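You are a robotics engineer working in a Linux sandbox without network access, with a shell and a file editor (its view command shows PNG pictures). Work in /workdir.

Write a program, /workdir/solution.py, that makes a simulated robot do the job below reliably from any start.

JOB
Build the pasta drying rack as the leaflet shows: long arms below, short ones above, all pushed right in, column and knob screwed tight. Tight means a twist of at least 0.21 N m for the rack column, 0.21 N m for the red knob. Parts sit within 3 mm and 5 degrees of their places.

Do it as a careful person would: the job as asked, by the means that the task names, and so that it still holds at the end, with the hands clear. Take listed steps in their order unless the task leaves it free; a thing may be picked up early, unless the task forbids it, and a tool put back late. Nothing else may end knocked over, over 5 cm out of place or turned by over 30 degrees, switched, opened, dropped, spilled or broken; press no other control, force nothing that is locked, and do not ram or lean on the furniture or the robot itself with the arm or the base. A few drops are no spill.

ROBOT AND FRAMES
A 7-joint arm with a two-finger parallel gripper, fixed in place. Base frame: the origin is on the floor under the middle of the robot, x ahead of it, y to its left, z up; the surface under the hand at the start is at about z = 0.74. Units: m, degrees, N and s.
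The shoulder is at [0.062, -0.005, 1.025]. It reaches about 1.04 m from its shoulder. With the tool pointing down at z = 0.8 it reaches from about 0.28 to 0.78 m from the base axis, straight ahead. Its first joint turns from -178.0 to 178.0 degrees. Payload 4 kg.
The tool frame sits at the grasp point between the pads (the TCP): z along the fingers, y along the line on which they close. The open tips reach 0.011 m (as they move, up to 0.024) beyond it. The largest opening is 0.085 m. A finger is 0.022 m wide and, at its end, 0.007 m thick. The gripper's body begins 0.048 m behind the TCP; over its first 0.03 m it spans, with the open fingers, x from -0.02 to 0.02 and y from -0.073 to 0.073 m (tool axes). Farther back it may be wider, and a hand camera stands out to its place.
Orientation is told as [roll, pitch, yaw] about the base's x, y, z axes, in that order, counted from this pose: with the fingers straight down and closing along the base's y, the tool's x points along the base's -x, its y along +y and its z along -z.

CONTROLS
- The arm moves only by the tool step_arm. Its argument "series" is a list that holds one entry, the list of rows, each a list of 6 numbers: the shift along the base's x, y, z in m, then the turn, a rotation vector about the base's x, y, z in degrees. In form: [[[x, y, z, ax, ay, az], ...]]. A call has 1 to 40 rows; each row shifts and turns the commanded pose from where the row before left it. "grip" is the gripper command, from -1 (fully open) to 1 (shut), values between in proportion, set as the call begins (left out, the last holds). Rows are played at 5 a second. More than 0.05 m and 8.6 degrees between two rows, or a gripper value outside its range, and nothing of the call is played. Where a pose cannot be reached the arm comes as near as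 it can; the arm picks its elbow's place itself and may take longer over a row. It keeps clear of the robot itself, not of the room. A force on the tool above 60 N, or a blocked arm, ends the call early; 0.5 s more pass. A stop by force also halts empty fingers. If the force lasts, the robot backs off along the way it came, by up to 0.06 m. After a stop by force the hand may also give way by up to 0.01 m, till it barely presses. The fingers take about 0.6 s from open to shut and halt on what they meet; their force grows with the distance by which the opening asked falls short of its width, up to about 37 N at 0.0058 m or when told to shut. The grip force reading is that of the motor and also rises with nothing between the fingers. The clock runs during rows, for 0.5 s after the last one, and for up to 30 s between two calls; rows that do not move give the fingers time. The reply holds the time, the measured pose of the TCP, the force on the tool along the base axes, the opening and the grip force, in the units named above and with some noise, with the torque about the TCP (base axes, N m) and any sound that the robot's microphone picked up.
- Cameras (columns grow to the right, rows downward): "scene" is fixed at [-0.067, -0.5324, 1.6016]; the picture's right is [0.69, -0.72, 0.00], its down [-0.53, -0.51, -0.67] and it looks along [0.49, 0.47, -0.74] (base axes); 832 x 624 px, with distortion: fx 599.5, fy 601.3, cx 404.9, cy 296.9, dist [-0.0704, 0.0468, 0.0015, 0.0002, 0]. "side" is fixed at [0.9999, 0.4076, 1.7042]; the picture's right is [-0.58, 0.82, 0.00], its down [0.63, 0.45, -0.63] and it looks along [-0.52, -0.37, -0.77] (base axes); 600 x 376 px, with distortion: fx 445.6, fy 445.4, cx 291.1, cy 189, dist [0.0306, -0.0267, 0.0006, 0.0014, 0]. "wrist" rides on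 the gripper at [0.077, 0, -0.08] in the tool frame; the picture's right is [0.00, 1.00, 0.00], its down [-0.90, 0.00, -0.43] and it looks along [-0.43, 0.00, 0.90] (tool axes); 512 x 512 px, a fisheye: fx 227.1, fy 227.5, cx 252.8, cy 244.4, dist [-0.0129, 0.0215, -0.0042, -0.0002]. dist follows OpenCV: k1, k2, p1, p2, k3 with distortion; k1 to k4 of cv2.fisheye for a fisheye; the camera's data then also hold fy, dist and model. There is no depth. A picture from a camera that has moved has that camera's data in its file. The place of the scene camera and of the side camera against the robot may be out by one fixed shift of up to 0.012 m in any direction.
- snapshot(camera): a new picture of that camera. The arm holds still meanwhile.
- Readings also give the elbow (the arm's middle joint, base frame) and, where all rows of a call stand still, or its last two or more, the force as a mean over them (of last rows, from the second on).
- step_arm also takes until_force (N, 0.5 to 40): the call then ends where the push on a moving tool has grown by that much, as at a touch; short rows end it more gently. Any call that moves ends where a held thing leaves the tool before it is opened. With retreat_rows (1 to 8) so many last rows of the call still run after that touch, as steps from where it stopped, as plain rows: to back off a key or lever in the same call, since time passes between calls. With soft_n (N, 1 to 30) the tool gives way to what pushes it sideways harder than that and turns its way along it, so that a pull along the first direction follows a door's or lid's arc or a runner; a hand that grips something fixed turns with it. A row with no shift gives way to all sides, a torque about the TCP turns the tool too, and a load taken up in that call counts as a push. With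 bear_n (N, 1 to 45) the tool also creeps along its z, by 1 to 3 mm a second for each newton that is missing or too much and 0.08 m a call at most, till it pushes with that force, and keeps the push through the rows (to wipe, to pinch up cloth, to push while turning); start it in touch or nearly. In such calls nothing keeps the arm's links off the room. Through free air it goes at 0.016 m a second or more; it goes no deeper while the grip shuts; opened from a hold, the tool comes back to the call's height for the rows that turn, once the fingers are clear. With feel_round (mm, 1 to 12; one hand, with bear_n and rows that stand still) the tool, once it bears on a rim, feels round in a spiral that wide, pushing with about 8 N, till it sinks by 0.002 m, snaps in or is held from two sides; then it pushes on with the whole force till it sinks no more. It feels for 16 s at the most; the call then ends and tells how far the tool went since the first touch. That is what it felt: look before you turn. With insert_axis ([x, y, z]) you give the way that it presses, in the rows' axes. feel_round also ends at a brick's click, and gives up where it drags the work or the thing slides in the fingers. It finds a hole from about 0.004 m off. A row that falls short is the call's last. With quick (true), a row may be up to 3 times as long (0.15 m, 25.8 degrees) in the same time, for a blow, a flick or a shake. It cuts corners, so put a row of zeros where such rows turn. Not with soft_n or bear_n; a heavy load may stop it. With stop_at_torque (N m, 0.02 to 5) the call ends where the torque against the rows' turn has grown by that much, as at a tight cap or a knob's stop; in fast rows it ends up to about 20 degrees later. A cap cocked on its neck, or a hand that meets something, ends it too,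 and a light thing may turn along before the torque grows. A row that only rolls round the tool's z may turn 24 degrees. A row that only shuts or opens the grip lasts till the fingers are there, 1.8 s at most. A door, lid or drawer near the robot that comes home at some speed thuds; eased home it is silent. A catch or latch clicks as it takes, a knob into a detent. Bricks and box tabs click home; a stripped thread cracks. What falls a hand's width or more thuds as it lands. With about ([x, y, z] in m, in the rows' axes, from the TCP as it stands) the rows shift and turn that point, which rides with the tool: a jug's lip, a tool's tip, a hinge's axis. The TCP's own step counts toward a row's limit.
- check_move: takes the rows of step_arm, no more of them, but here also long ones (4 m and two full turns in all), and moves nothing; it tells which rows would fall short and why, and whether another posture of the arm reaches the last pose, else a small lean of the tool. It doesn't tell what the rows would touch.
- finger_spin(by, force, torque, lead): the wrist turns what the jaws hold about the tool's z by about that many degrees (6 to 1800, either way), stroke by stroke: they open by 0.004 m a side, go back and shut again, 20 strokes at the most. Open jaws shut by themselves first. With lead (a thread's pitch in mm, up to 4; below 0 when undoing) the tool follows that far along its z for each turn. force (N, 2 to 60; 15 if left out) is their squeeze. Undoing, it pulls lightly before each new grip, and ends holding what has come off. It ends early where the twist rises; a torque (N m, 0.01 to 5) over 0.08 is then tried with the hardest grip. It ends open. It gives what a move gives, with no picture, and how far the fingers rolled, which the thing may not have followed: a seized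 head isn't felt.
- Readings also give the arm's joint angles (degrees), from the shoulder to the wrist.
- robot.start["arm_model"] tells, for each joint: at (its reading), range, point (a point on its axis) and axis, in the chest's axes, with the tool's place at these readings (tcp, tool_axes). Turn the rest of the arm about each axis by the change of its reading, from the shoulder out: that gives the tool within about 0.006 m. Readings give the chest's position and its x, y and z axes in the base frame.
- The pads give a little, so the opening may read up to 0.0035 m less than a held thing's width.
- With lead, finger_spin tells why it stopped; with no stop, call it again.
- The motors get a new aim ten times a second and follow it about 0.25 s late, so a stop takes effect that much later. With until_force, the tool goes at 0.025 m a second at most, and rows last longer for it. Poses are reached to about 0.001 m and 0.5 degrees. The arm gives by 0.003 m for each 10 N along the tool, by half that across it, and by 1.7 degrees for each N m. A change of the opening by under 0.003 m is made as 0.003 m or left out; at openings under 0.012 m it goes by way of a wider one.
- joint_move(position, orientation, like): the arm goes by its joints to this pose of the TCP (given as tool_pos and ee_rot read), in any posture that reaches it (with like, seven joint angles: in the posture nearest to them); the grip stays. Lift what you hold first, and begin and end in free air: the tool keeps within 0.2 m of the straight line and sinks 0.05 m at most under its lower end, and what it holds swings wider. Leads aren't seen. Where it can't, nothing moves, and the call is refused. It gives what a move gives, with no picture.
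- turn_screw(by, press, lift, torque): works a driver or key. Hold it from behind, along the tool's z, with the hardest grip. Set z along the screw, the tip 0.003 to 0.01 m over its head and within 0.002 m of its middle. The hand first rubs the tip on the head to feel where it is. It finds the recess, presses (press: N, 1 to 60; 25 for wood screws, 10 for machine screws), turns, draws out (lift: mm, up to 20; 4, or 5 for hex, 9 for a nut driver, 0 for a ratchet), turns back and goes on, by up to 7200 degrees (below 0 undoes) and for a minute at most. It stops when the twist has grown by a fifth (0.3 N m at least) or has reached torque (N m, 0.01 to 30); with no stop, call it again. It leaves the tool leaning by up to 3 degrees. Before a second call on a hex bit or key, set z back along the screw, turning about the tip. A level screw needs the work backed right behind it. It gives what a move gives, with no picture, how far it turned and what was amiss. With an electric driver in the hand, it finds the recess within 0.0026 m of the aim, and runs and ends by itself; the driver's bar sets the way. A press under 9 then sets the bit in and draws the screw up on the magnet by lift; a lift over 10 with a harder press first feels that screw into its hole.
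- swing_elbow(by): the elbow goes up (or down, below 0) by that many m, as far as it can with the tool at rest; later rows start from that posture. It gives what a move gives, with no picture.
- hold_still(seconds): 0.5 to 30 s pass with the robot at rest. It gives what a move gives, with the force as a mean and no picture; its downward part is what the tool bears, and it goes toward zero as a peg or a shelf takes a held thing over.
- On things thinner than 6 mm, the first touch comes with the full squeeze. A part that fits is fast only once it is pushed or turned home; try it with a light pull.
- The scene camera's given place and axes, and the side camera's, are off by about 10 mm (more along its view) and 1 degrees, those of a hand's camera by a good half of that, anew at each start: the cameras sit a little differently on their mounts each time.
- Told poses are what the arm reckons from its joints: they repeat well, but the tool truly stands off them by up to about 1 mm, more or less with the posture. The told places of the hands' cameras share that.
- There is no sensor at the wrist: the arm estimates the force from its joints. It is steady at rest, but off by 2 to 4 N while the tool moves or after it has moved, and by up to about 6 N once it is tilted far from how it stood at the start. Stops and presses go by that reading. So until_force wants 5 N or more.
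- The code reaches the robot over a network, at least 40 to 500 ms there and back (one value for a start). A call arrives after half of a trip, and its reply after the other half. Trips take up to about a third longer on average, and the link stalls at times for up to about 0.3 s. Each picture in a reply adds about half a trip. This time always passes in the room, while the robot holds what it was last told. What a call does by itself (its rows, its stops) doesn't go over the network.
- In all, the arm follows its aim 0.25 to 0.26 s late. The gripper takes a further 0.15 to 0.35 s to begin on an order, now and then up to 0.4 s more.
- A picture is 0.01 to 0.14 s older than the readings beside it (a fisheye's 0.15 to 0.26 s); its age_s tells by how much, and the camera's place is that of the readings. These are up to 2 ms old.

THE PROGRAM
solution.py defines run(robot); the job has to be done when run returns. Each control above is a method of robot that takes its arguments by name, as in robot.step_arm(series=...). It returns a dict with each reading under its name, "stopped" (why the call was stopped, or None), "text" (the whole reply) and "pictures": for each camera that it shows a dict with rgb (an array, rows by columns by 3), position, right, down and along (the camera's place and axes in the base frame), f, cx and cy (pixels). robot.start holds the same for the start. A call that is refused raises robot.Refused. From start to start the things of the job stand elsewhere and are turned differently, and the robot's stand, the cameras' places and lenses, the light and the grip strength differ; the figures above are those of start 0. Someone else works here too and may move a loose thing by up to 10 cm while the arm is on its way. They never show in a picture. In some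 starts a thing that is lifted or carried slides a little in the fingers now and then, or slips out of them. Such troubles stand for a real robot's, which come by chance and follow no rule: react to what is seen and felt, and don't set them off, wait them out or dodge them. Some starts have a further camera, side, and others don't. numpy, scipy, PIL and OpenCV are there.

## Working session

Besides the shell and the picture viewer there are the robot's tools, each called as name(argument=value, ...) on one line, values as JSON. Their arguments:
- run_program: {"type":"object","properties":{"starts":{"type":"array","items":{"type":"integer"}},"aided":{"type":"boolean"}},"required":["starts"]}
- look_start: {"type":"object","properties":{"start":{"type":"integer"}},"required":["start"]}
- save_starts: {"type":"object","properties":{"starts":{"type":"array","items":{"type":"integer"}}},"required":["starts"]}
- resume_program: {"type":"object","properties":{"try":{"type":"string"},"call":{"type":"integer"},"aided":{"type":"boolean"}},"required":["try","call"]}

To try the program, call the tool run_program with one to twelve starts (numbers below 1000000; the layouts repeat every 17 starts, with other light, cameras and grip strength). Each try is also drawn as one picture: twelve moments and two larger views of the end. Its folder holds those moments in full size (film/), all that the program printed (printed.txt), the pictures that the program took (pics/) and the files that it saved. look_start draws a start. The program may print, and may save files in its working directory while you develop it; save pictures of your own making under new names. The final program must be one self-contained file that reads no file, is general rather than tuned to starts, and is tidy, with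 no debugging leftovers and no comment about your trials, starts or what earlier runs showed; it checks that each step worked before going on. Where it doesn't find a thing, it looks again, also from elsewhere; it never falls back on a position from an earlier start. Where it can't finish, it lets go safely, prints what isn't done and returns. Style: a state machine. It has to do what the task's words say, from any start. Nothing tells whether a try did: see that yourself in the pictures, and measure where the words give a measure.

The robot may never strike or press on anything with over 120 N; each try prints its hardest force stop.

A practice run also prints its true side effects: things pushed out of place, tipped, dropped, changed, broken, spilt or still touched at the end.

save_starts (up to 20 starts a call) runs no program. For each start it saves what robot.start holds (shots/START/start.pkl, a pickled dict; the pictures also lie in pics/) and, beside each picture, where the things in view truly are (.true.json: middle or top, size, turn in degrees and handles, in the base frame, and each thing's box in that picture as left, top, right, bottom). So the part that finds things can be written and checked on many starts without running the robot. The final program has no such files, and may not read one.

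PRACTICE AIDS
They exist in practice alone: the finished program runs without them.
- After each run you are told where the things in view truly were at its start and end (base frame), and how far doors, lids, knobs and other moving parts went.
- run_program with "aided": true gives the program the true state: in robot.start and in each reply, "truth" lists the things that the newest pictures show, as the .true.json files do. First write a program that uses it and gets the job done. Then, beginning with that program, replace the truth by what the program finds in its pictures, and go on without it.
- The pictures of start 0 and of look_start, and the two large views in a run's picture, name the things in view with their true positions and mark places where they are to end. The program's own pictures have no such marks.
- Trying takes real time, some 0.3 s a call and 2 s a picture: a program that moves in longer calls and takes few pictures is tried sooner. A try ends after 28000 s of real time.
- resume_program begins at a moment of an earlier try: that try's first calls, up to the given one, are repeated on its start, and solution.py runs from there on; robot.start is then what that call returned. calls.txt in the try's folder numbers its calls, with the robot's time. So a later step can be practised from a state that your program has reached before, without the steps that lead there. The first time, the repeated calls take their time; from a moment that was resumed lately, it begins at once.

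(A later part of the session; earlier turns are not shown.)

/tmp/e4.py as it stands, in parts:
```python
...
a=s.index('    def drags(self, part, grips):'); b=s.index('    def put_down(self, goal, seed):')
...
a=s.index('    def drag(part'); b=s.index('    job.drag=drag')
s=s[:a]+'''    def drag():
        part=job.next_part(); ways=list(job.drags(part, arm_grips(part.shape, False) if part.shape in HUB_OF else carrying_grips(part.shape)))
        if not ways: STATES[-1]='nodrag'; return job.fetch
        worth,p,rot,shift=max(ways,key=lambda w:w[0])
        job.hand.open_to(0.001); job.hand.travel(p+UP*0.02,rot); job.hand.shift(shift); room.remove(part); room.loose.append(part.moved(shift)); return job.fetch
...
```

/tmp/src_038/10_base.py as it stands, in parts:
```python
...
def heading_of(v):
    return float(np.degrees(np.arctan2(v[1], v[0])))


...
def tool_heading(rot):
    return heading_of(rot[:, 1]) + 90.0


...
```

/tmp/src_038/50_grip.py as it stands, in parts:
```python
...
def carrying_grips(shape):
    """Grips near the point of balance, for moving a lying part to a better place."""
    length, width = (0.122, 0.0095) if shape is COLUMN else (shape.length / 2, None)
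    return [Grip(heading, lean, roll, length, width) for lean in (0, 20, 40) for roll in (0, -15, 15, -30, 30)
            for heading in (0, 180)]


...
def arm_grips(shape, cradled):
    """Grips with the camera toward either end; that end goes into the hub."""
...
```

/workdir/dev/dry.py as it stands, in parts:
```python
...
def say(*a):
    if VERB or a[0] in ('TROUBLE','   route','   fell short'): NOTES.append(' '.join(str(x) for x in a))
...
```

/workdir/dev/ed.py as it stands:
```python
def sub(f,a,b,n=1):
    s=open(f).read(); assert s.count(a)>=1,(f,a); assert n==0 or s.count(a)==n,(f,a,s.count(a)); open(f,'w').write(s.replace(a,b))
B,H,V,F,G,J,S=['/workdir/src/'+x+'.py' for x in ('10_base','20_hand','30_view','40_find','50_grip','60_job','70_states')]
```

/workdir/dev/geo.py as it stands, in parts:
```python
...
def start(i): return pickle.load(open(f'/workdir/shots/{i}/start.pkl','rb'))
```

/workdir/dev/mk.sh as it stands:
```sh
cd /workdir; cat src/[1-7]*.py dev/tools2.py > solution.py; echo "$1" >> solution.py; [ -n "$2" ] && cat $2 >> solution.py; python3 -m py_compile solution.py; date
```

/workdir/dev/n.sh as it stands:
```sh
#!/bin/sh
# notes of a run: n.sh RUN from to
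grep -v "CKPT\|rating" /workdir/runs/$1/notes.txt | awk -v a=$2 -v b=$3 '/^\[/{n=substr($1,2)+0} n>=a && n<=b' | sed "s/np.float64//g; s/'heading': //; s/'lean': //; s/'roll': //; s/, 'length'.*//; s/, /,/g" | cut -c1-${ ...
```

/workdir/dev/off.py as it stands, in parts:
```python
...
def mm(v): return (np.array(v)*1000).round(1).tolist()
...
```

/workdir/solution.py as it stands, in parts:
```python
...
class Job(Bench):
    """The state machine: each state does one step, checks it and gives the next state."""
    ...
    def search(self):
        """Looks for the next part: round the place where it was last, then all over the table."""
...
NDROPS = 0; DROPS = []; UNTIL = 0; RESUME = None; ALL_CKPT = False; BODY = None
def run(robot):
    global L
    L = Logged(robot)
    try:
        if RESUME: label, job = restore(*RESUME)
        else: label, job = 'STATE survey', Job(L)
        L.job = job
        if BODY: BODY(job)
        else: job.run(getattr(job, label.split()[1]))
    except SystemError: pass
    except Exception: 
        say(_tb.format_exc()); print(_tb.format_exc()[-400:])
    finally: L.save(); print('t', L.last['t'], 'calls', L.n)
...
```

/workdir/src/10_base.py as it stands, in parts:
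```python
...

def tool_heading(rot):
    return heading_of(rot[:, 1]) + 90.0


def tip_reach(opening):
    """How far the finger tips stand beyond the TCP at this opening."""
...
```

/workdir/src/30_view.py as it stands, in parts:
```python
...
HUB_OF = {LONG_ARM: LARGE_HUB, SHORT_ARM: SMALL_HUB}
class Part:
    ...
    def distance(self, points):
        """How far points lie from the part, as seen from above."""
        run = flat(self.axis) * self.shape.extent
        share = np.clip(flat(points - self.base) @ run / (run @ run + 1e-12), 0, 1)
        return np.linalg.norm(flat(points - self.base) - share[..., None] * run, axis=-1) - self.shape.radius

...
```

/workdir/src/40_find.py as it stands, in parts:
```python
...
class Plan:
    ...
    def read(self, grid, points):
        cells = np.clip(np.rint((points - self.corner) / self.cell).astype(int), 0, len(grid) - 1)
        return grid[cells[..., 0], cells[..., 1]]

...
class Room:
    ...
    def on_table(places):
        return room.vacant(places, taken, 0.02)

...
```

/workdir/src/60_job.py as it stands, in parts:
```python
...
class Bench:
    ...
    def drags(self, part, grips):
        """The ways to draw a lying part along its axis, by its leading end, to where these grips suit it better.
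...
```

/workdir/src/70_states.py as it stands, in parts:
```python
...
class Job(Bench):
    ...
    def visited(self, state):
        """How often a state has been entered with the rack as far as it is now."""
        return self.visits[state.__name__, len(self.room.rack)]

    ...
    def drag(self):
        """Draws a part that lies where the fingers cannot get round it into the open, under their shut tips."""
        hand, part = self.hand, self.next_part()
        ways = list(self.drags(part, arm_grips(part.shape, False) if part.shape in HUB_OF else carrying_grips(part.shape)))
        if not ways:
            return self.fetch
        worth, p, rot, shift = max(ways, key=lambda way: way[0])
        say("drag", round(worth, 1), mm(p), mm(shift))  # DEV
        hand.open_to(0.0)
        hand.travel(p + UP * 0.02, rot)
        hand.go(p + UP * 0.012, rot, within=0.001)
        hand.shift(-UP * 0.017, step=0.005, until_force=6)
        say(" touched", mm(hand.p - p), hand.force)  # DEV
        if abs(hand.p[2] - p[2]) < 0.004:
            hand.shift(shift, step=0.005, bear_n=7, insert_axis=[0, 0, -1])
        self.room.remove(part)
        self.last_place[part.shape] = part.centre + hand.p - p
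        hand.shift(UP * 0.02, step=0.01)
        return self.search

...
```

```bash
cd /workdir; grep "STATE" runs/038_start77/notes.txt | tail -12; grep "STATE search" runs/038_start{81,70,72,82}/notes.txt; sleep 240; cat /tmp/old.txt; cat /tmp/bash_jobs.1000/5ecf672a34b8/std*
```

```text
[503] CKPT STATE fetch t 1211.5
[510] CKPT STATE plug t 1226.1
[525] CKPT STATE check_arm t 1250.9
[528] CKPT STATE align t 1254.4
[530] CKPT STATE press_arm t 1257.4
[543] CKPT STATE check_arm t 1276.7
[546] CKPT STATE align t 1280.6
[548] CKPT STATE fetch t 1283.5
[555] CKPT STATE stack t 1297.6
[561] CKPT STATE check_stacked t 1313.8
[563] CKPT STATE screw_knob t 1315.8
[574] CKPT STATE finish t 1525.5
runs/038_start81/notes.txt:[93] CKPT STATE search t 257.8
runs/038_start81/notes.txt:[225] CKPT STATE search t 656.2
runs/038_start81/notes.txt:[331] CKPT STATE search t 879.3
runs/038_start81/notes.txt:[345] CKPT STATE search t 914.2
runs/038_start81/notes.txt:[368] CKPT STATE search t 958.0
runs/038_start81/notes.txt:[569] CKPT STATE search t 1355.1
runs/038_start81/notes.txt:[584] CKPT STATE search t 1389.6
runs/038_start81/notes.txt:[627] CKPT STATE search t 1467.2
runs/038_start70/notes.txt:[121] CKPT STATE search t 436.7
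runs/038_start70/notes.txt:[154] CKPT STATE search t 505.0
runs/038_start70/notes.txt:[264] CKPT STATE search t 721.0
runs/038_start70/notes.txt:[480] CKPT STATE search t 1173.4
runs/038_start70/notes.txt:[515] CKPT STATE search t 1272.8
runs/038_start72/notes.txt:[55] CKPT STATE search t 157.7
runs/038_start72/notes.txt:[155] CKPT STATE search t 502.5
runs/038_start72/notes.txt:[308] CKPT STATE search t 756.0
runs/038_start72/notes.txt:[519] CKPT STATE search t 1136.4
runs/038_start72/notes.txt:[610] CKPT STATE search t 1420.1
runs/038_start82/notes.txt:[123] CKPT STATE search t 420.7
runs/038_start82/notes.txt:[167] CKPT STATE search t 500.9
78 [('39', 0.02, 16, []), ('46', 0.02, 16, []), ('46', 0.008, 16, []), ('45', 0.02, 16, []), ('47', 0.008, 16, []), ('63', 0.02, 16, []), ('63', 0.008, 16, []), ('56', 0.02, 16, []), ('56', 0.008, 16, []), ('57', 0.02, 13, []), ('57', 0.008, 15, []), ('62', 0.02, 16, []), ('62', 0.008, 16, []), ('74', 0.008, 16, []), ('79', 0.02, 17, ['small hub', 'spacer sleeve']), ('80', 0.02, 16, [])]
78 [('39', 0.02, 16, []), ('46', 0.02, 16, []), ('46', 0.008, 16, []), ('45', 0.02, 16, []), ('47', 0.008, 16, []), ('63', 0.02, 16, []), ('63', 0.008, 16, []), ('56', 0.02, 16, []), ('56', 0.008, 16, []), ('57', 0.02, 13, []), ('57', 0.008, 15, []), ('62', 0.02, 16, []), ('62', 0.008, 16, []), ('74', 0.008, 16, []), ('79', 0.02, 17, ['small hub', 'spacer sleeve']), ('80', 0.02, 16, [])]
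78 [('39', 0.02, 16, []), ('46', 0.02, 16, []), ('46', 0.008, 16, []), ('45', 0.02, 16, []), ('47', 0.008, 16, []), ('63', 0.02, 16, []), ('63', 0.008, 16, []), ('56', 0.02, 16, []), ('56', 0.008, 16, []), ('57', 0.02, 13, []), ('57', 0.008, 15, []), ('62', 0.02, 16, []), ('62', 0.008, 16, []), ('74', 0.008, 16, []), ('79', 0.02, 17, ['small hub', 'spacer sleeve']), ('80', 0.02, 16, [])]
```

```bash
cd /workdir; sh dev/mk.sh "RESUME=('038_start81', 627)"
```

```text
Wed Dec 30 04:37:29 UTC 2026
```

resume_program(try="038_start81", call=627, aided=true)

```text
start 81: the program crashed; ended at 1467 s after 0 calls; force stops 0; side effects: none; picture: runs/039_start81/film.png
truly, at the start (base frame, m): marble foot middle [0.468, 0.253, 0.768], turned -97.0 degrees; dark foot collar middle [0.3, 0.027, 0.749], turned 158.0 degrees; large hub middle [0.312, -0.167, 0.752], turned 164.0 degrees; long rack arm middle [0.487, 0.598, 0.758], turned -96.0 degrees; long rack arm middle [0.483, 0.56, 0.758], turned -96.0 degrees; long rack arm middle [0.479, 0.523, 0.758], turned -96.0 degrees; long rack arm middle [0.475, 0.485, 0.758], turned -96.0 degrees; long rack arm middle [0.47, 0.447, 0.758], turned -96.0 degrees; long rack arm middle [0.466, 0.409, 0.758], turned -96.0 degrees; spacer sleeve middle [0.397, -0.235, 0.758], turned -106.0 degrees; small hub middle [0.335, -0.345, 0.752], turned -8.0 degrees; short rack arm middle [0.461, -0.024, 0.758], turned -106.0 degrees; short rack arm middle [0.45, -0.061, 0.758], turned -106.0 degrees; short rack arm middle [0.44, -0.097, 0.758], turned -106.0 degrees; short rack arm middle [0.43, -0.134, 0.758], turned -106.0 degrees; rack column middle [0.584, -0.217, 0.754], turned -104.0 degrees
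truly, at the end (base frame, m): marble foot middle [0.468, 0.253, 0.768], turned -97.0 degrees; dark foot collar middle [0.468, 0.254, 0.776], turned -116.0 degrees; large hub middle [0.468, 0.253, 0.902], turned 102.0 degrees; long rack arm middle [0.485, 0.16, 0.9], turned 10.0 degrees; long rack arm middle [0.56, 0.222, 0.901], turned -109.0 degrees; long rack arm middle [0.538, 0.317, 0.9], turned -47.0 degrees; long rack arm middle [0.45, 0.346, 0.9], turned 11.0 degrees; long rack arm middle [0.379, 0.285, 0.899], turned 75.0 degrees; long rack arm middle [0.398, 0.19, 0.9], turned 132.0 degrees; spacer sleeve middle [0.468, 0.253, 0.932], turned -77.0 degrees; small hub middle [0.468, 0.253, 0.962], turned -18.0 degrees; short rack arm middle [0.405, 0.276, 0.96], turned 69.0 degrees; short rack arm middle [0.489, 0.316, 0.96], turned -19.0 degrees; short rack arm middle [0.531, 0.233, 0.96], turned -109.0 degrees; short rack arm middle [0.446, 0.191, 0.96], turned 158.0 degrees; rack column middle [0.468, 0.253, 0.885], turned -130.0 degrees
Traceback (most recent call last):
  File "solution.py", line 1919, in run
    L = Logged(robot)
  File "solution.py", line 1840, in __init__
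    s._r = robot; s.start = robot.start; s.Refused = robot.Refused; s.log = []; s.n = 0; s.last = robot.start; s.truth = robot.start.get('truth'); s.f = open('trace.txt', 'w'); s.notes = open('notes.txt', 'w'); s.job = None; rng = np.random.default_rng(int(abs(sum(robot.start['joint angles']) * 1000 + robot.start['pictures']['wrist']['f'] * 1000))); s.plan = {int(k): rng.uniform() for k in rng.choice(np.arange(1, 17), NDROPS, replace=False)}
                                                                                                                                                                                                                                                                                                               ~~~~~~~~~~~~~~~~~~~~~~~^^^^^^^^^
KeyError: 'wrist'
```

```bash
cd /workdir; python3 - <<'E'
exec(open('/workdir/dev/ed.py').read())
sub('/workdir/dev/tools2.py',"robot.start['pictures']['wrist']['f'] * 1000","(0 if RESUME else robot.start['pictures']['wrist']['f']) * 1000")
E
grep -c "def bring_round" src/70_states.py; sh dev/mk.sh "RESUME=('038_start81', 627)"
```

```text
1
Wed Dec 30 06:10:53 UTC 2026
```

resume_program(try="038_start81", call=627, aided=true)

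```text
start 81: the program ran to its end; ended at 1778 s after 57 calls; force stops 0; side effects: none; picture: runs/040_start81/film.png
truly, at the start (base frame, m): marble foot middle [0.468, 0.253, 0.768], turned -97.0 degrees; dark foot collar middle [0.3, 0.027, 0.749], turned 158.0 degrees; large hub middle [0.312, -0.167, 0.752], turned 164.0 degrees; long rack arm middle [0.487, 0.598, 0.758], turned -96.0 degrees; long rack arm middle [0.483, 0.56, 0.758], turned -96.0 degrees; long rack arm middle [0.479, 0.523, 0.758], turned -96.0 degrees; long rack arm middle [0.475, 0.485, 0.758], turned -96.0 degrees; long rack arm middle [0.47, 0.447, 0.758], turned -96.0 degrees; long rack arm middle [0.466, 0.409, 0.758], turned -96.0 degrees; spacer sleeve middle [0.397, -0.235, 0.758], turned -106.0 degrees; small hub middle [0.335, -0.345, 0.752], turned -8.0 degrees; short rack arm middle [0.461, -0.024, 0.758], turned -106.0 degrees; short rack arm middle [0.45, -0.061, 0.758], turned -106.0 degrees; short rack arm middle [0.44, -0.097, 0.758], turned -106.0 degrees; short rack arm middle [0.43, -0.134, 0.758], turned -106.0 degrees; rack column middle [0.584, -0.217, 0.754], turned -104.0 degrees
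truly, at the end (base frame, m): marble foot middle [0.468, 0.253, 0.768], turned -97.0 degrees; dark foot collar middle [0.468, 0.254, 0.776], turned -116.0 degrees; large hub middle [0.468, 0.253, 0.902], turned 95.0 degrees; long rack arm middle [0.475, 0.159, 0.899], turned 5.0 degrees; long rack arm middle [0.556, 0.213, 0.9], turned -114.0 degrees; long rack arm middle [0.544, 0.309, 0.9], turned -53.0 degrees; long rack arm middle [0.459, 0.347, 0.9], turned 6.0 degrees; long rack arm middle [0.382, 0.293, 0.899], turned 69.0 degrees; long rack arm middle [0.391, 0.197, 0.899], turned 126.0 degrees; spacer sleeve middle [0.468, 0.253, 0.932], turned -83.0 degrees; small hub middle [0.469, 0.253, 0.962], turned -24.0 degrees; short rack arm middle [0.407, 0.281, 0.96], turned 64.0 degrees; short rack arm middle [0.495, 0.314, 0.96], turned -24.0 degrees; short rack arm middle [0.529, 0.227, 0.96], turned -114.0 degrees; short rack arm middle [0.441, 0.193, 0.96], turned 153.0 degrees; rack column middle [0.468, 0.253, 0.885], turned -138.0 degrees
The rack is built.
t 1777.9 calls 684
```

```bash
cd /workdir; sh dev/n.sh 040_start81 0 2000 200
```

```text
[634]  study red knob [621.5,-29.7,752.3] [ 0.01  -0.039  0.999] 0.76 0.71 err None
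[634] take red knob [621.5,-29.7,752.3] {60,60,0.0
[638]  seen [0.6,1.4,-0.0] 0.62 0.29
[641]  gripped 0.0311 [-0.1,-0.5,-0.1] [-0.28  0.03  0.56]
[646] take red knob [577.3,-3.8,756.3] {180,45,0
[649]  seen [4.8,1.7,0.0] 0.58 0.99
[652]  gripped 0.0319 [0.4,-0.7,-0.3] [-0.97  0.36  0.04]
[656]  foot [1.0,-0.1,-0.0] 0.68
[656]  in hand [0.6,-0.1,-2.9] [0.5,-0.1,-2.7] 0.5 0.59 0.74 err None None
[662]  lowered [0.3,-0.0,245.4] [-0.9  0.7  0.3]
[663]  felt [-1.2,1.2,241.5] [-1.04  0.3   6.99]
[666]  seated [0.4,0.3,0.5] [-0.001  0.001  1.   ] 0.68 err None
[674]  spin {'fingers rolled': 920.0,'strokes': 6} None 's rolled: 920.0\nstrokes: 6'
[675]  spin {'fingers rolled': 730.0,'strokes': 5} None 's rolled: 730.0\nstrokes: 5'
[676]  spin {'fingers rolled': 502.0,'strokes': 5} the twist at the wrist rose to the torque asked for 's rolled: 502.0\nstrokes: 5\nstopped: the twist at the wrist rose to the torque asked for'
[681]  seated [0.1,0.4,-0.5] [-0.    -0.001  1.   ] 0.85 err None
[684]  arms turned -5.5 true 0.9
[684]  arms turned -6.0 true -0.1
```

```bash
cd /workdir; sh dev/mk.sh "RESUME=('038_start77', 525)"
```

```text
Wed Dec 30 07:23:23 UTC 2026
```

resume_program(try="038_start77", call=525, aided=true)

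```text
start 77: the program ran to its end; ended at 1619 s after 132 calls; force stops 0; side effects: none; picture: runs/041_start77/film.png
truly, at the start (base frame, m): marble foot middle [0.45, 0.392, 0.768], turned 10.0 degrees; dark foot collar middle [0.469, 0.064, 0.749], turned 179.0 degrees; large hub middle [0.268, 0.23, 0.752], turned 143.0 degrees; long rack arm middle [0.041, 0.527, 0.758], turned -10.0 degrees; long rack arm middle [0.079, 0.52, 0.758], turned -10.0 degrees; long rack arm middle [0.116, 0.514, 0.758], turned -10.0 degrees; long rack arm middle [0.153, 0.507, 0.758], turned -10.0 degrees; long rack arm middle [0.191, 0.5, 0.758], turned -10.0 degrees; long rack arm middle [0.228, 0.493, 0.758], turned -10.0 degrees; spacer sleeve middle [0.767, 0.067, 0.758], turned -92.0 degrees; small hub middle [0.549, -0.043, 0.752], turned -95.0 degrees; short rack arm middle [0.524, 0.185, 0.758], turned -37.0 degrees; short rack arm middle [0.555, 0.162, 0.758], turned -37.0 degrees; short rack arm middle [0.585, 0.139, 0.758], turned -37.0 degrees; short rack arm middle [0.616, 0.116, 0.758], turned -37.0 degrees; rack column middle [0.808, 0.213, 0.754], turned -173.0 degrees
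truly, at the end (base frame, m): marble foot middle [0.45, 0.391, 0.768], turned 9.0 degrees; dark foot collar middle [0.449, 0.391, 0.776], turned -133.0 degrees; large hub middle [0.45, 0.391, 0.902], turned 118.0 degrees; long rack arm middle [0.355, 0.395, 0.899], turned -92.0 degrees; long rack arm middle [0.398, 0.311, 0.9], turned -33.0 degrees; long rack arm middle [0.496, 0.308, 0.9], turned 30.0 degrees; long rack arm middle [0.545, 0.387, 0.9], turned 88.0 degrees; long rack arm middle [0.5, 0.472, 0.899], turned 149.0 degrees; long rack arm middle [0.408, 0.475, 0.899], turned -154.0 degrees; spacer sleeve middle [0.45, 0.391, 0.932], turned -56.0 degrees; small hub middle [0.45, 0.391, 0.962], turned -2.0 degrees; short rack arm middle [0.471, 0.509, 0.746], turned 43.0 degrees; short rack arm middle [0.516, 0.391, 0.961], turned 86.0 degrees; short rack arm middle [0.45, 0.457, 0.959], turned -179.0 degrees; short rack arm middle [0.384, 0.393, 0.96], turned 86.0 degrees; rack column middle [0.45, 0.391, 0.885], turned -89.0 degrees
Trouble: there is no clear way for the hand.
Trouble: the short arm is out of reach.
Not done: fitting 1 x short arm, 1 x red knob; tightening the red knob.
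t 1618.5 calls 657
```

```bash
cd /workdir; sh dev/n.sh 041_start77 0 2000 170
```

```text
[528]  arm out by -0.7 droop -3.0 turn 0.6 0.91 err ([-0.6,0.6,-2.6],-2,-7.6)
[531]  arm out by -2.9 droop -0.6 turn 1.6 0.28 err ([-65.4,-65.4,-2.6],-2,-7.6)
[533]  arm out by 0.1 droop -0.0 turn -1.4 0.15 err ([-65.4,-65.4,-2.6],-2,-7.6)
[536]  regrip 0.93 err ([-0.9,1.2,0.0],-2,-2.4)
[541]  in 15.5 -0.3 True
[542]  swung -90.0 None
[543]  in 15.3 -8.6 True
[547]  arm out by -0.2 droop -1.0 turn 1.7 0.1 err ([-67.5,-65.5,-2.6],-2,-6.6)
[549]  arm out by 0.3 droop 0.3 turn -1.4 0.1 err ([-67.5,-65.5,-2.6],-2,-6.6)
[557]  study short arm [336.0,671.4,745.4] [-0.457  0.889  0.027] 0.0 -0.0 err ([-206.1,-45.7,0.6],0,-1.9)
[561]  study short arm [353.3,636.8,746.8] [-0.453  0.891  0.021] 0.0 0.01 err ([-167.2,-47.0,-0.8],0,-3.0)
[565]  study short arm [294.7,225.5,763.9] [-0.521 -0.814  0.256] 0.06 0.01 err ([-131.8,-14.5,196.1],-2,177.4)
[584]  study short arm [402.7,228.5,768.6] [0.467 0.857 0.218] 0.21 1.29 err ([173.1,94.7,191.4],-2,174.9)
[588]  study short arm [734.1,407.1,763.3] [ 0.96  -0.083  0.268] 0.06 -0.03 err ([-265.6,79.0,-17.3],0,-33.7)
[592]  study short arm [364.1,676.1,747.0] [-0.489  0.869  0.075] 0.0 0.0 err ([-197.5,-11.2,-1.0],0,-6.3)
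[609]  study short arm [371.3,510.5,746.7] [-0.436  0.9    0.025] 0.0 0.01 err ([-44.8,-89.1,-0.7],0,-3.1)
[614]  study short arm [470.9,508.2,745.7] [-0.68   0.733 -0.001] 0.74 1.18 err ([0.5,-0.7,0.3],0,-0.6)
[614] drag -2.5 [428.3,539.9,775.4] [-108.8,117.3,-0.0]
[615]    route 278 2.6
[619]  touched [0.7,0.6,7.3] [-0.6  0.9  1.3]
[621]    route 278 4.4
[627]  study short arm [471.0,508.2,745.3] [-0.682  0.731  0.005] 0.75 1.1 err ([0.6,-0.5,0.7],0,-0.5)
[627] drag -2.5 [428.4,539.8,775.4] [-109.2,117.0,0.0]
[628]    route 278 2.6
[632]  touched [0.8,0.8,8.4] [-0.7  0.7  0.3]
[634]    route 278 4.4
[640]  study short arm [471.0,508.2,745.2] [-0.681  0.732 -0.   ] 0.73 1.18 err ([0.6,-0.5,0.8],0,-0.2)
[640] drag -2.5 [428.5,539.9,775.4] [-108.9,117.2,-0.0]
[641]    route 278 2.6
[645]  touched [0.3,0.7,7.7] [0.3 0.3 0.4]
[647]    route 278 4.8
[653]  study short arm [470.5,508.3,745.9] [ 0.683 -0.731 -0.004] 0.71 1.2 err ([-0.2,0.9,0.1],0,-0.7)
[653] take short arm [470.5,508.3,746.6] {0,20,0
[654]    route 278 17.9
[654] TROUBLE there is no clear way for the hand
[654] TROUBLE the short arm is out of reach
```

```bash
cd /workdir; cat > dev/final.py <<'E'
import glob,re,py_compile
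head='''"""Builds the pasta drying rack with one arm and its wrist camera.

The job is a state machine (class Job). It surveys the table, then fetches the parts in the leaflet's order: it stacks
collar, column, hubs, sleeve and knob on the foot, screws column and knob tight, and plugs the arms into their hubs.
Every step is checked by sight or feel, and a part that has been moved or has slipped is searched for and taken again.
Lengths are in m and angles in degrees, in the base frame, unless it is said otherwise.
"""
'''
tail='''

def run(robot):
    job = Job(robot)
    job.run(job.survey)
'''
body=''.join(open(f).read() for f in sorted(glob.glob('/workdir/src/[1-7]*.py')))
body=''.join(l for l in body.splitlines(True) if not l.rstrip().endswith('# DEV'))
text=head+body+tail
open('/workdir/solution.py','w').write(text)
py_compile.compile('/workdir/solution.py',doraise=True)
for n,l in enumerate(text.splitlines(),1):
    if len(l)>120 or l!=l.rstrip() or re.search(r'\b(say|ckpt|mm|err|true_yaw|truth|open)\(',l): print(n,len(l),l)
import ast,collections
tree=ast.parse(text); words=collections.Counter(re.findall(r'[A-Za-z_]\w*',re.sub(r'""".*?"""','',text,flags=re.S)))
for node in ast.walk(tree):
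    if isinstance(node,(ast.FunctionDef,ast.ClassDef)) and words[node.name]<2 and node.name!='__init__': print('unused',node.name)
    if isinstance(node,ast.FunctionDef):
        st={x.id for x in ast.walk(node) if isinstance(x,ast.Name) and isinstance(x.ctx,ast.Store)}|{a.arg for a in node.args.args}
        ld={x.id for x in ast.walk(node) if isinstance(x,ast.Name) and isinstance(x.ctx,ast.Load)}
        if st-ld-{'_','self'}: print('unused in',node.name,st-ld-{'_','self'})
print('once:',[w for w,c in words.items() if c==1 and w.isupper()], len(text.splitlines()),'lines')
E
python3 dev/final.py; cat dev/dryall.sh; sed -n 1,200p dev/dry.py | cut -c1-220
```

```text
870 121         return on_table(places) & np.any([arm.distance(places) < max(shape.length / 2, 0.02) for arm in room.notches], 0)
1214 121             if rating < now + 10 or min(room.plan.read(grid, track).min() for grid in (space, room.to_edge - 0.03)) <= 0:
1399 123         ways = list(self.drags(part, arm_grips(part.shape, False) if part.shape in HUB_OF else carrying_grips(part.shape)))
1804 131                 state = state() if self.visited(state) <= (20 if state in (self.fetch, self.bring_round) else 10) else self.give_up
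unused tool_heading
unused in drag {'worth'}
once: ['DIST_L2', 'N'] 1812 lines
cd /workdir; timeout 570 python3 dev/dry.py 17 18 19 20 21 22 23 24 > /tmp/dry1.txt 2>&1 & timeout 570 python3 dev/dry.py 25 26 27 28 29 30 31 32 33 > /tmp/dry2.txt 2>&1; wait; cat /tmp/dry1.txt /tmp/dry2.txt | grep -v "^The rack" | uniq | sed "s/np.float64//; s/'calls': //; s/'rows': //; s/'look': //" | cut -c1-220 | head -40
exec(open('/workdir/dev/off.py').read())
import time
VERB=False
def say(*a):
    if VERB or a[0] in ('TROUBLE','   route','   fell short'): NOTES.append(' '.join(str(x) for x in a))
def ckpt(job,label=''):
    if label.startswith('STATE'): STATES.append(label.split()[1])
def err(p): return None
def true_yaw(s): return 0.0
def fit(views,guess,*a,**k):
    p=guess.moved(0.0); p.support=1.0; return p
def warmth(v,p): return 1.0
def socket_match(view,hub,az): return 1-0.001*np.abs(az-np.mean(az))
def turn_of_arms(*a): return 0.0
Hand.look=lambda self: (self.robot.count('look'), types.SimpleNamespace(p=self.p+self.rot@CAMERA_AT,slant=lambda q:0))[1]
def _push(self,hub):
    h=self.hand; d=hub.shape.radius-norm(h.held.top-hub.centre); h.shift(h.held.axis*(SOCKET_DEPTH[hub.shape]-d),step=0.003); return SOCKET_DEPTH[hub.shape]
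Job.push_in=_push
class Fake:
    class Refused(Exception): pass
    def __init__(s,start):
        s.start=start; s.arm=Kinematics(start); s.p=np.array(start['tool_pos']); s.rot=Rotation.from_euler('xyz',start['ee_rot'],degrees=True).as_matrix()@TOOL_DOWN
        s.open=0.085; s.n=Counter(); s.worst=(99,); s.gap=(9,); s.job=None; s.carry=[]; s.tq=0
    def count(s,k): s.n[k]+=1
    def reply(s,**k):
        return dict({'tool_pos':s.p.tolist(),'ee_rot':Rotation.from_matrix(s.rot@TOOL_DOWN).as_euler('xyz',degrees=True).tolist(),'wrist_force':[0,0,0],'torque':[0,0,s.tq],'opening':s.open,'joint angles':s.arm.posture(s.
    def step_arm(s,series,grip=None,**o):
        s.count('calls'); h=s.job.hand
        assert 1<=len(series[0])<=40
        qs=[]
        for row in np.array(series[0]):
            assert norm(row[:3])<=0.05 and norm(row[3:])<=8.6,row
            s.p=s.p+row[:3]; s.rot=turn(row[3:])@s.rot; s.count('rows'); h.load and s.carry.append((SHAPES.index(h.load.shape),*(s.p+s.rot@h.load.centre),STATES[-1]=='plug',float(h.room.plan.read(h.room.to_edge,s.p+s.rot
        where=(STATES[-1],len(h.room.rack))
        s.worst=min(s.worst,(round(min(s.arm.leeway(q) for q in qs)),)+where)
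        g=h.gaps(qs,False)[:,:10]; s.gap=min(s.gap,(round(g.min(),3),int(g.min(0).argmin()))+where)
        if grip is not None:
            s.open=(1-grip)/2*0.085; s.tq=0
            if grip==1: s.open=s.want; s.tq=0.4
        return s.reply()
    def swing_elbow(s,by): return s.reply()
    def finger_spin(s,by,**k): return s.reply(**{'fingers rolled':by,'stopped':'the torque asked' if 'torque' in k else None})
def setup(s):
    global NOTES,STATES
    NOTES,STATES=[],['init']
    start=pickle.load(open('/workdir/shots/%d/start.pkl'%(s-17),'rb'))
    r=Fake(start); job=Job(r); r.job=job; room=job.room
    room.table,room.to_tall,room.to_wall,room.to_edge,room.taken,parts=pickle.load(open('/tmp/room%d.pkl'%s,'rb'))
    parts=[P(t) for t in parts]; room.rack,room.loose=parts[:1],parts[1:]; room.notches=[p for p in parts if p.shape in HUB_OF]; job.wood=1.0
    take=job.take
    def take2(part,grip):
        r.want=grip.span(part); GR.append((part.shape.name[:7],grip.heading,grip.lean,grip.roll)); take(part,grip)
    job.take=take2
    return r,job
if __name__=='__main__':
    for s in map(int,sys.argv[1:]):
        GR=[]; t0=time.time(); r,job=setup(s)
        job.look_over_table(); job.run(job.fetch)
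        c=np.array(r.carry); pickle.dump(c,open('/tmp/carry%d.pkl'%s,'wb'))
        print(s,'carry',len(c),'risk',round(np.exp(-c[:,-1]/0.12).sum()),'near',(c[:,-1]<0.05).sum(),'high',(c[:,3]>1.04).sum(),dict(r.n),'leeway',r.worst,'gap',r.gap,'relays',STATES.count('relay'),'cpu',round(time.time(
```

```bash
cd /workdir; cat > /tmp/ed3.py <<'E'
exec(open('/workdir/dev/ed.py').read())
sub(B,'''def tool_heading(rot):
    return heading_of(rot[:, 1]) + 90.0


''','')
sub(F,'''        return on_table(places) & np.any([arm.distance(places) < max(shape.length / 2, 0.02) for arm in room.notches], 0)
''','''        nearest = np.min([arm.distance(places) for arm in room.notches], axis=0)
        return on_table(places) & (nearest < max(shape.length / 2, 0.02))
''')
sub(J,'''            if rating < now + 10 or min(room.plan.read(grid, track).min() for grid in (space, room.to_edge - 0.03)) <= 0:
''','''            free = min(room.plan.read(grid, track).min() for grid in (space, room.to_edge - 0.03))
            if rating < now + 10 or free <= 0:
''')
sub(S,'''        ways = list(self.drags(part, arm_grips(part.shape, False) if part.shape in HUB_OF else carrying_grips(part.shape)))
''','''        grips = arm_grips(part.shape, False) if part.shape in HUB_OF else carrying_grips(part.shape)
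        ways = list(self.drags(part, grips))
''')
sub(S,'''        worth, p, rot, shift = max(ways, key=lambda way: way[0])
        say("drag", round(worth, 1), mm(p), mm(shift))  # DEV
''','''        _, p, rot, shift = max(ways, key=lambda way: way[0])
        say("drag", mm(p), mm(shift))  # DEV
''')
sub(S,'''            try:
                state = state() if self.visited(state) <= (20 if state in (self.fetch, self.bring_round) else 10) else self.give_up
''','''            patience = 20 if state in (self.fetch, self.bring_round) else 10
            try:
                state = state() if self.visited(state) <= patience else self.give_up
''')
E
python3 /tmp/ed3.py; timeout 200 python3 dev/dry.py 17 24 26 | sed "s/np.float64//g" | cut -c1-260; python3 dev/final.py
```

```text
The rack is built.
17 carry 951 risk 133 near 0 high 34 {'calls': 287, 'rows': 1923, 'look': 75} leeway (12, 'fetch', 1) gap ((0.01), 6, 'tighten_column', 3) relays 0 cpu 12 []
The rack is built.
24 carry 886 risk 216 near 0 high 13 {'calls': 287, 'rows': 1893, 'look': 75} leeway (13, 'fetch', 3) gap ((0.01), 6, 'tighten_column', 3) relays 0 cpu 15 []
The rack is built.
26 carry 909 risk 133 near 0 high 32 {'calls': 286, 'rows': 1992, 'look': 75} leeway (7, 'fetch', 3) gap ((0.01), 6, 'tighten_column', 3) relays 0 cpu 12 ['   route 278 3.9']
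once: ['DIST_L2', 'N'] 1812 lines
```

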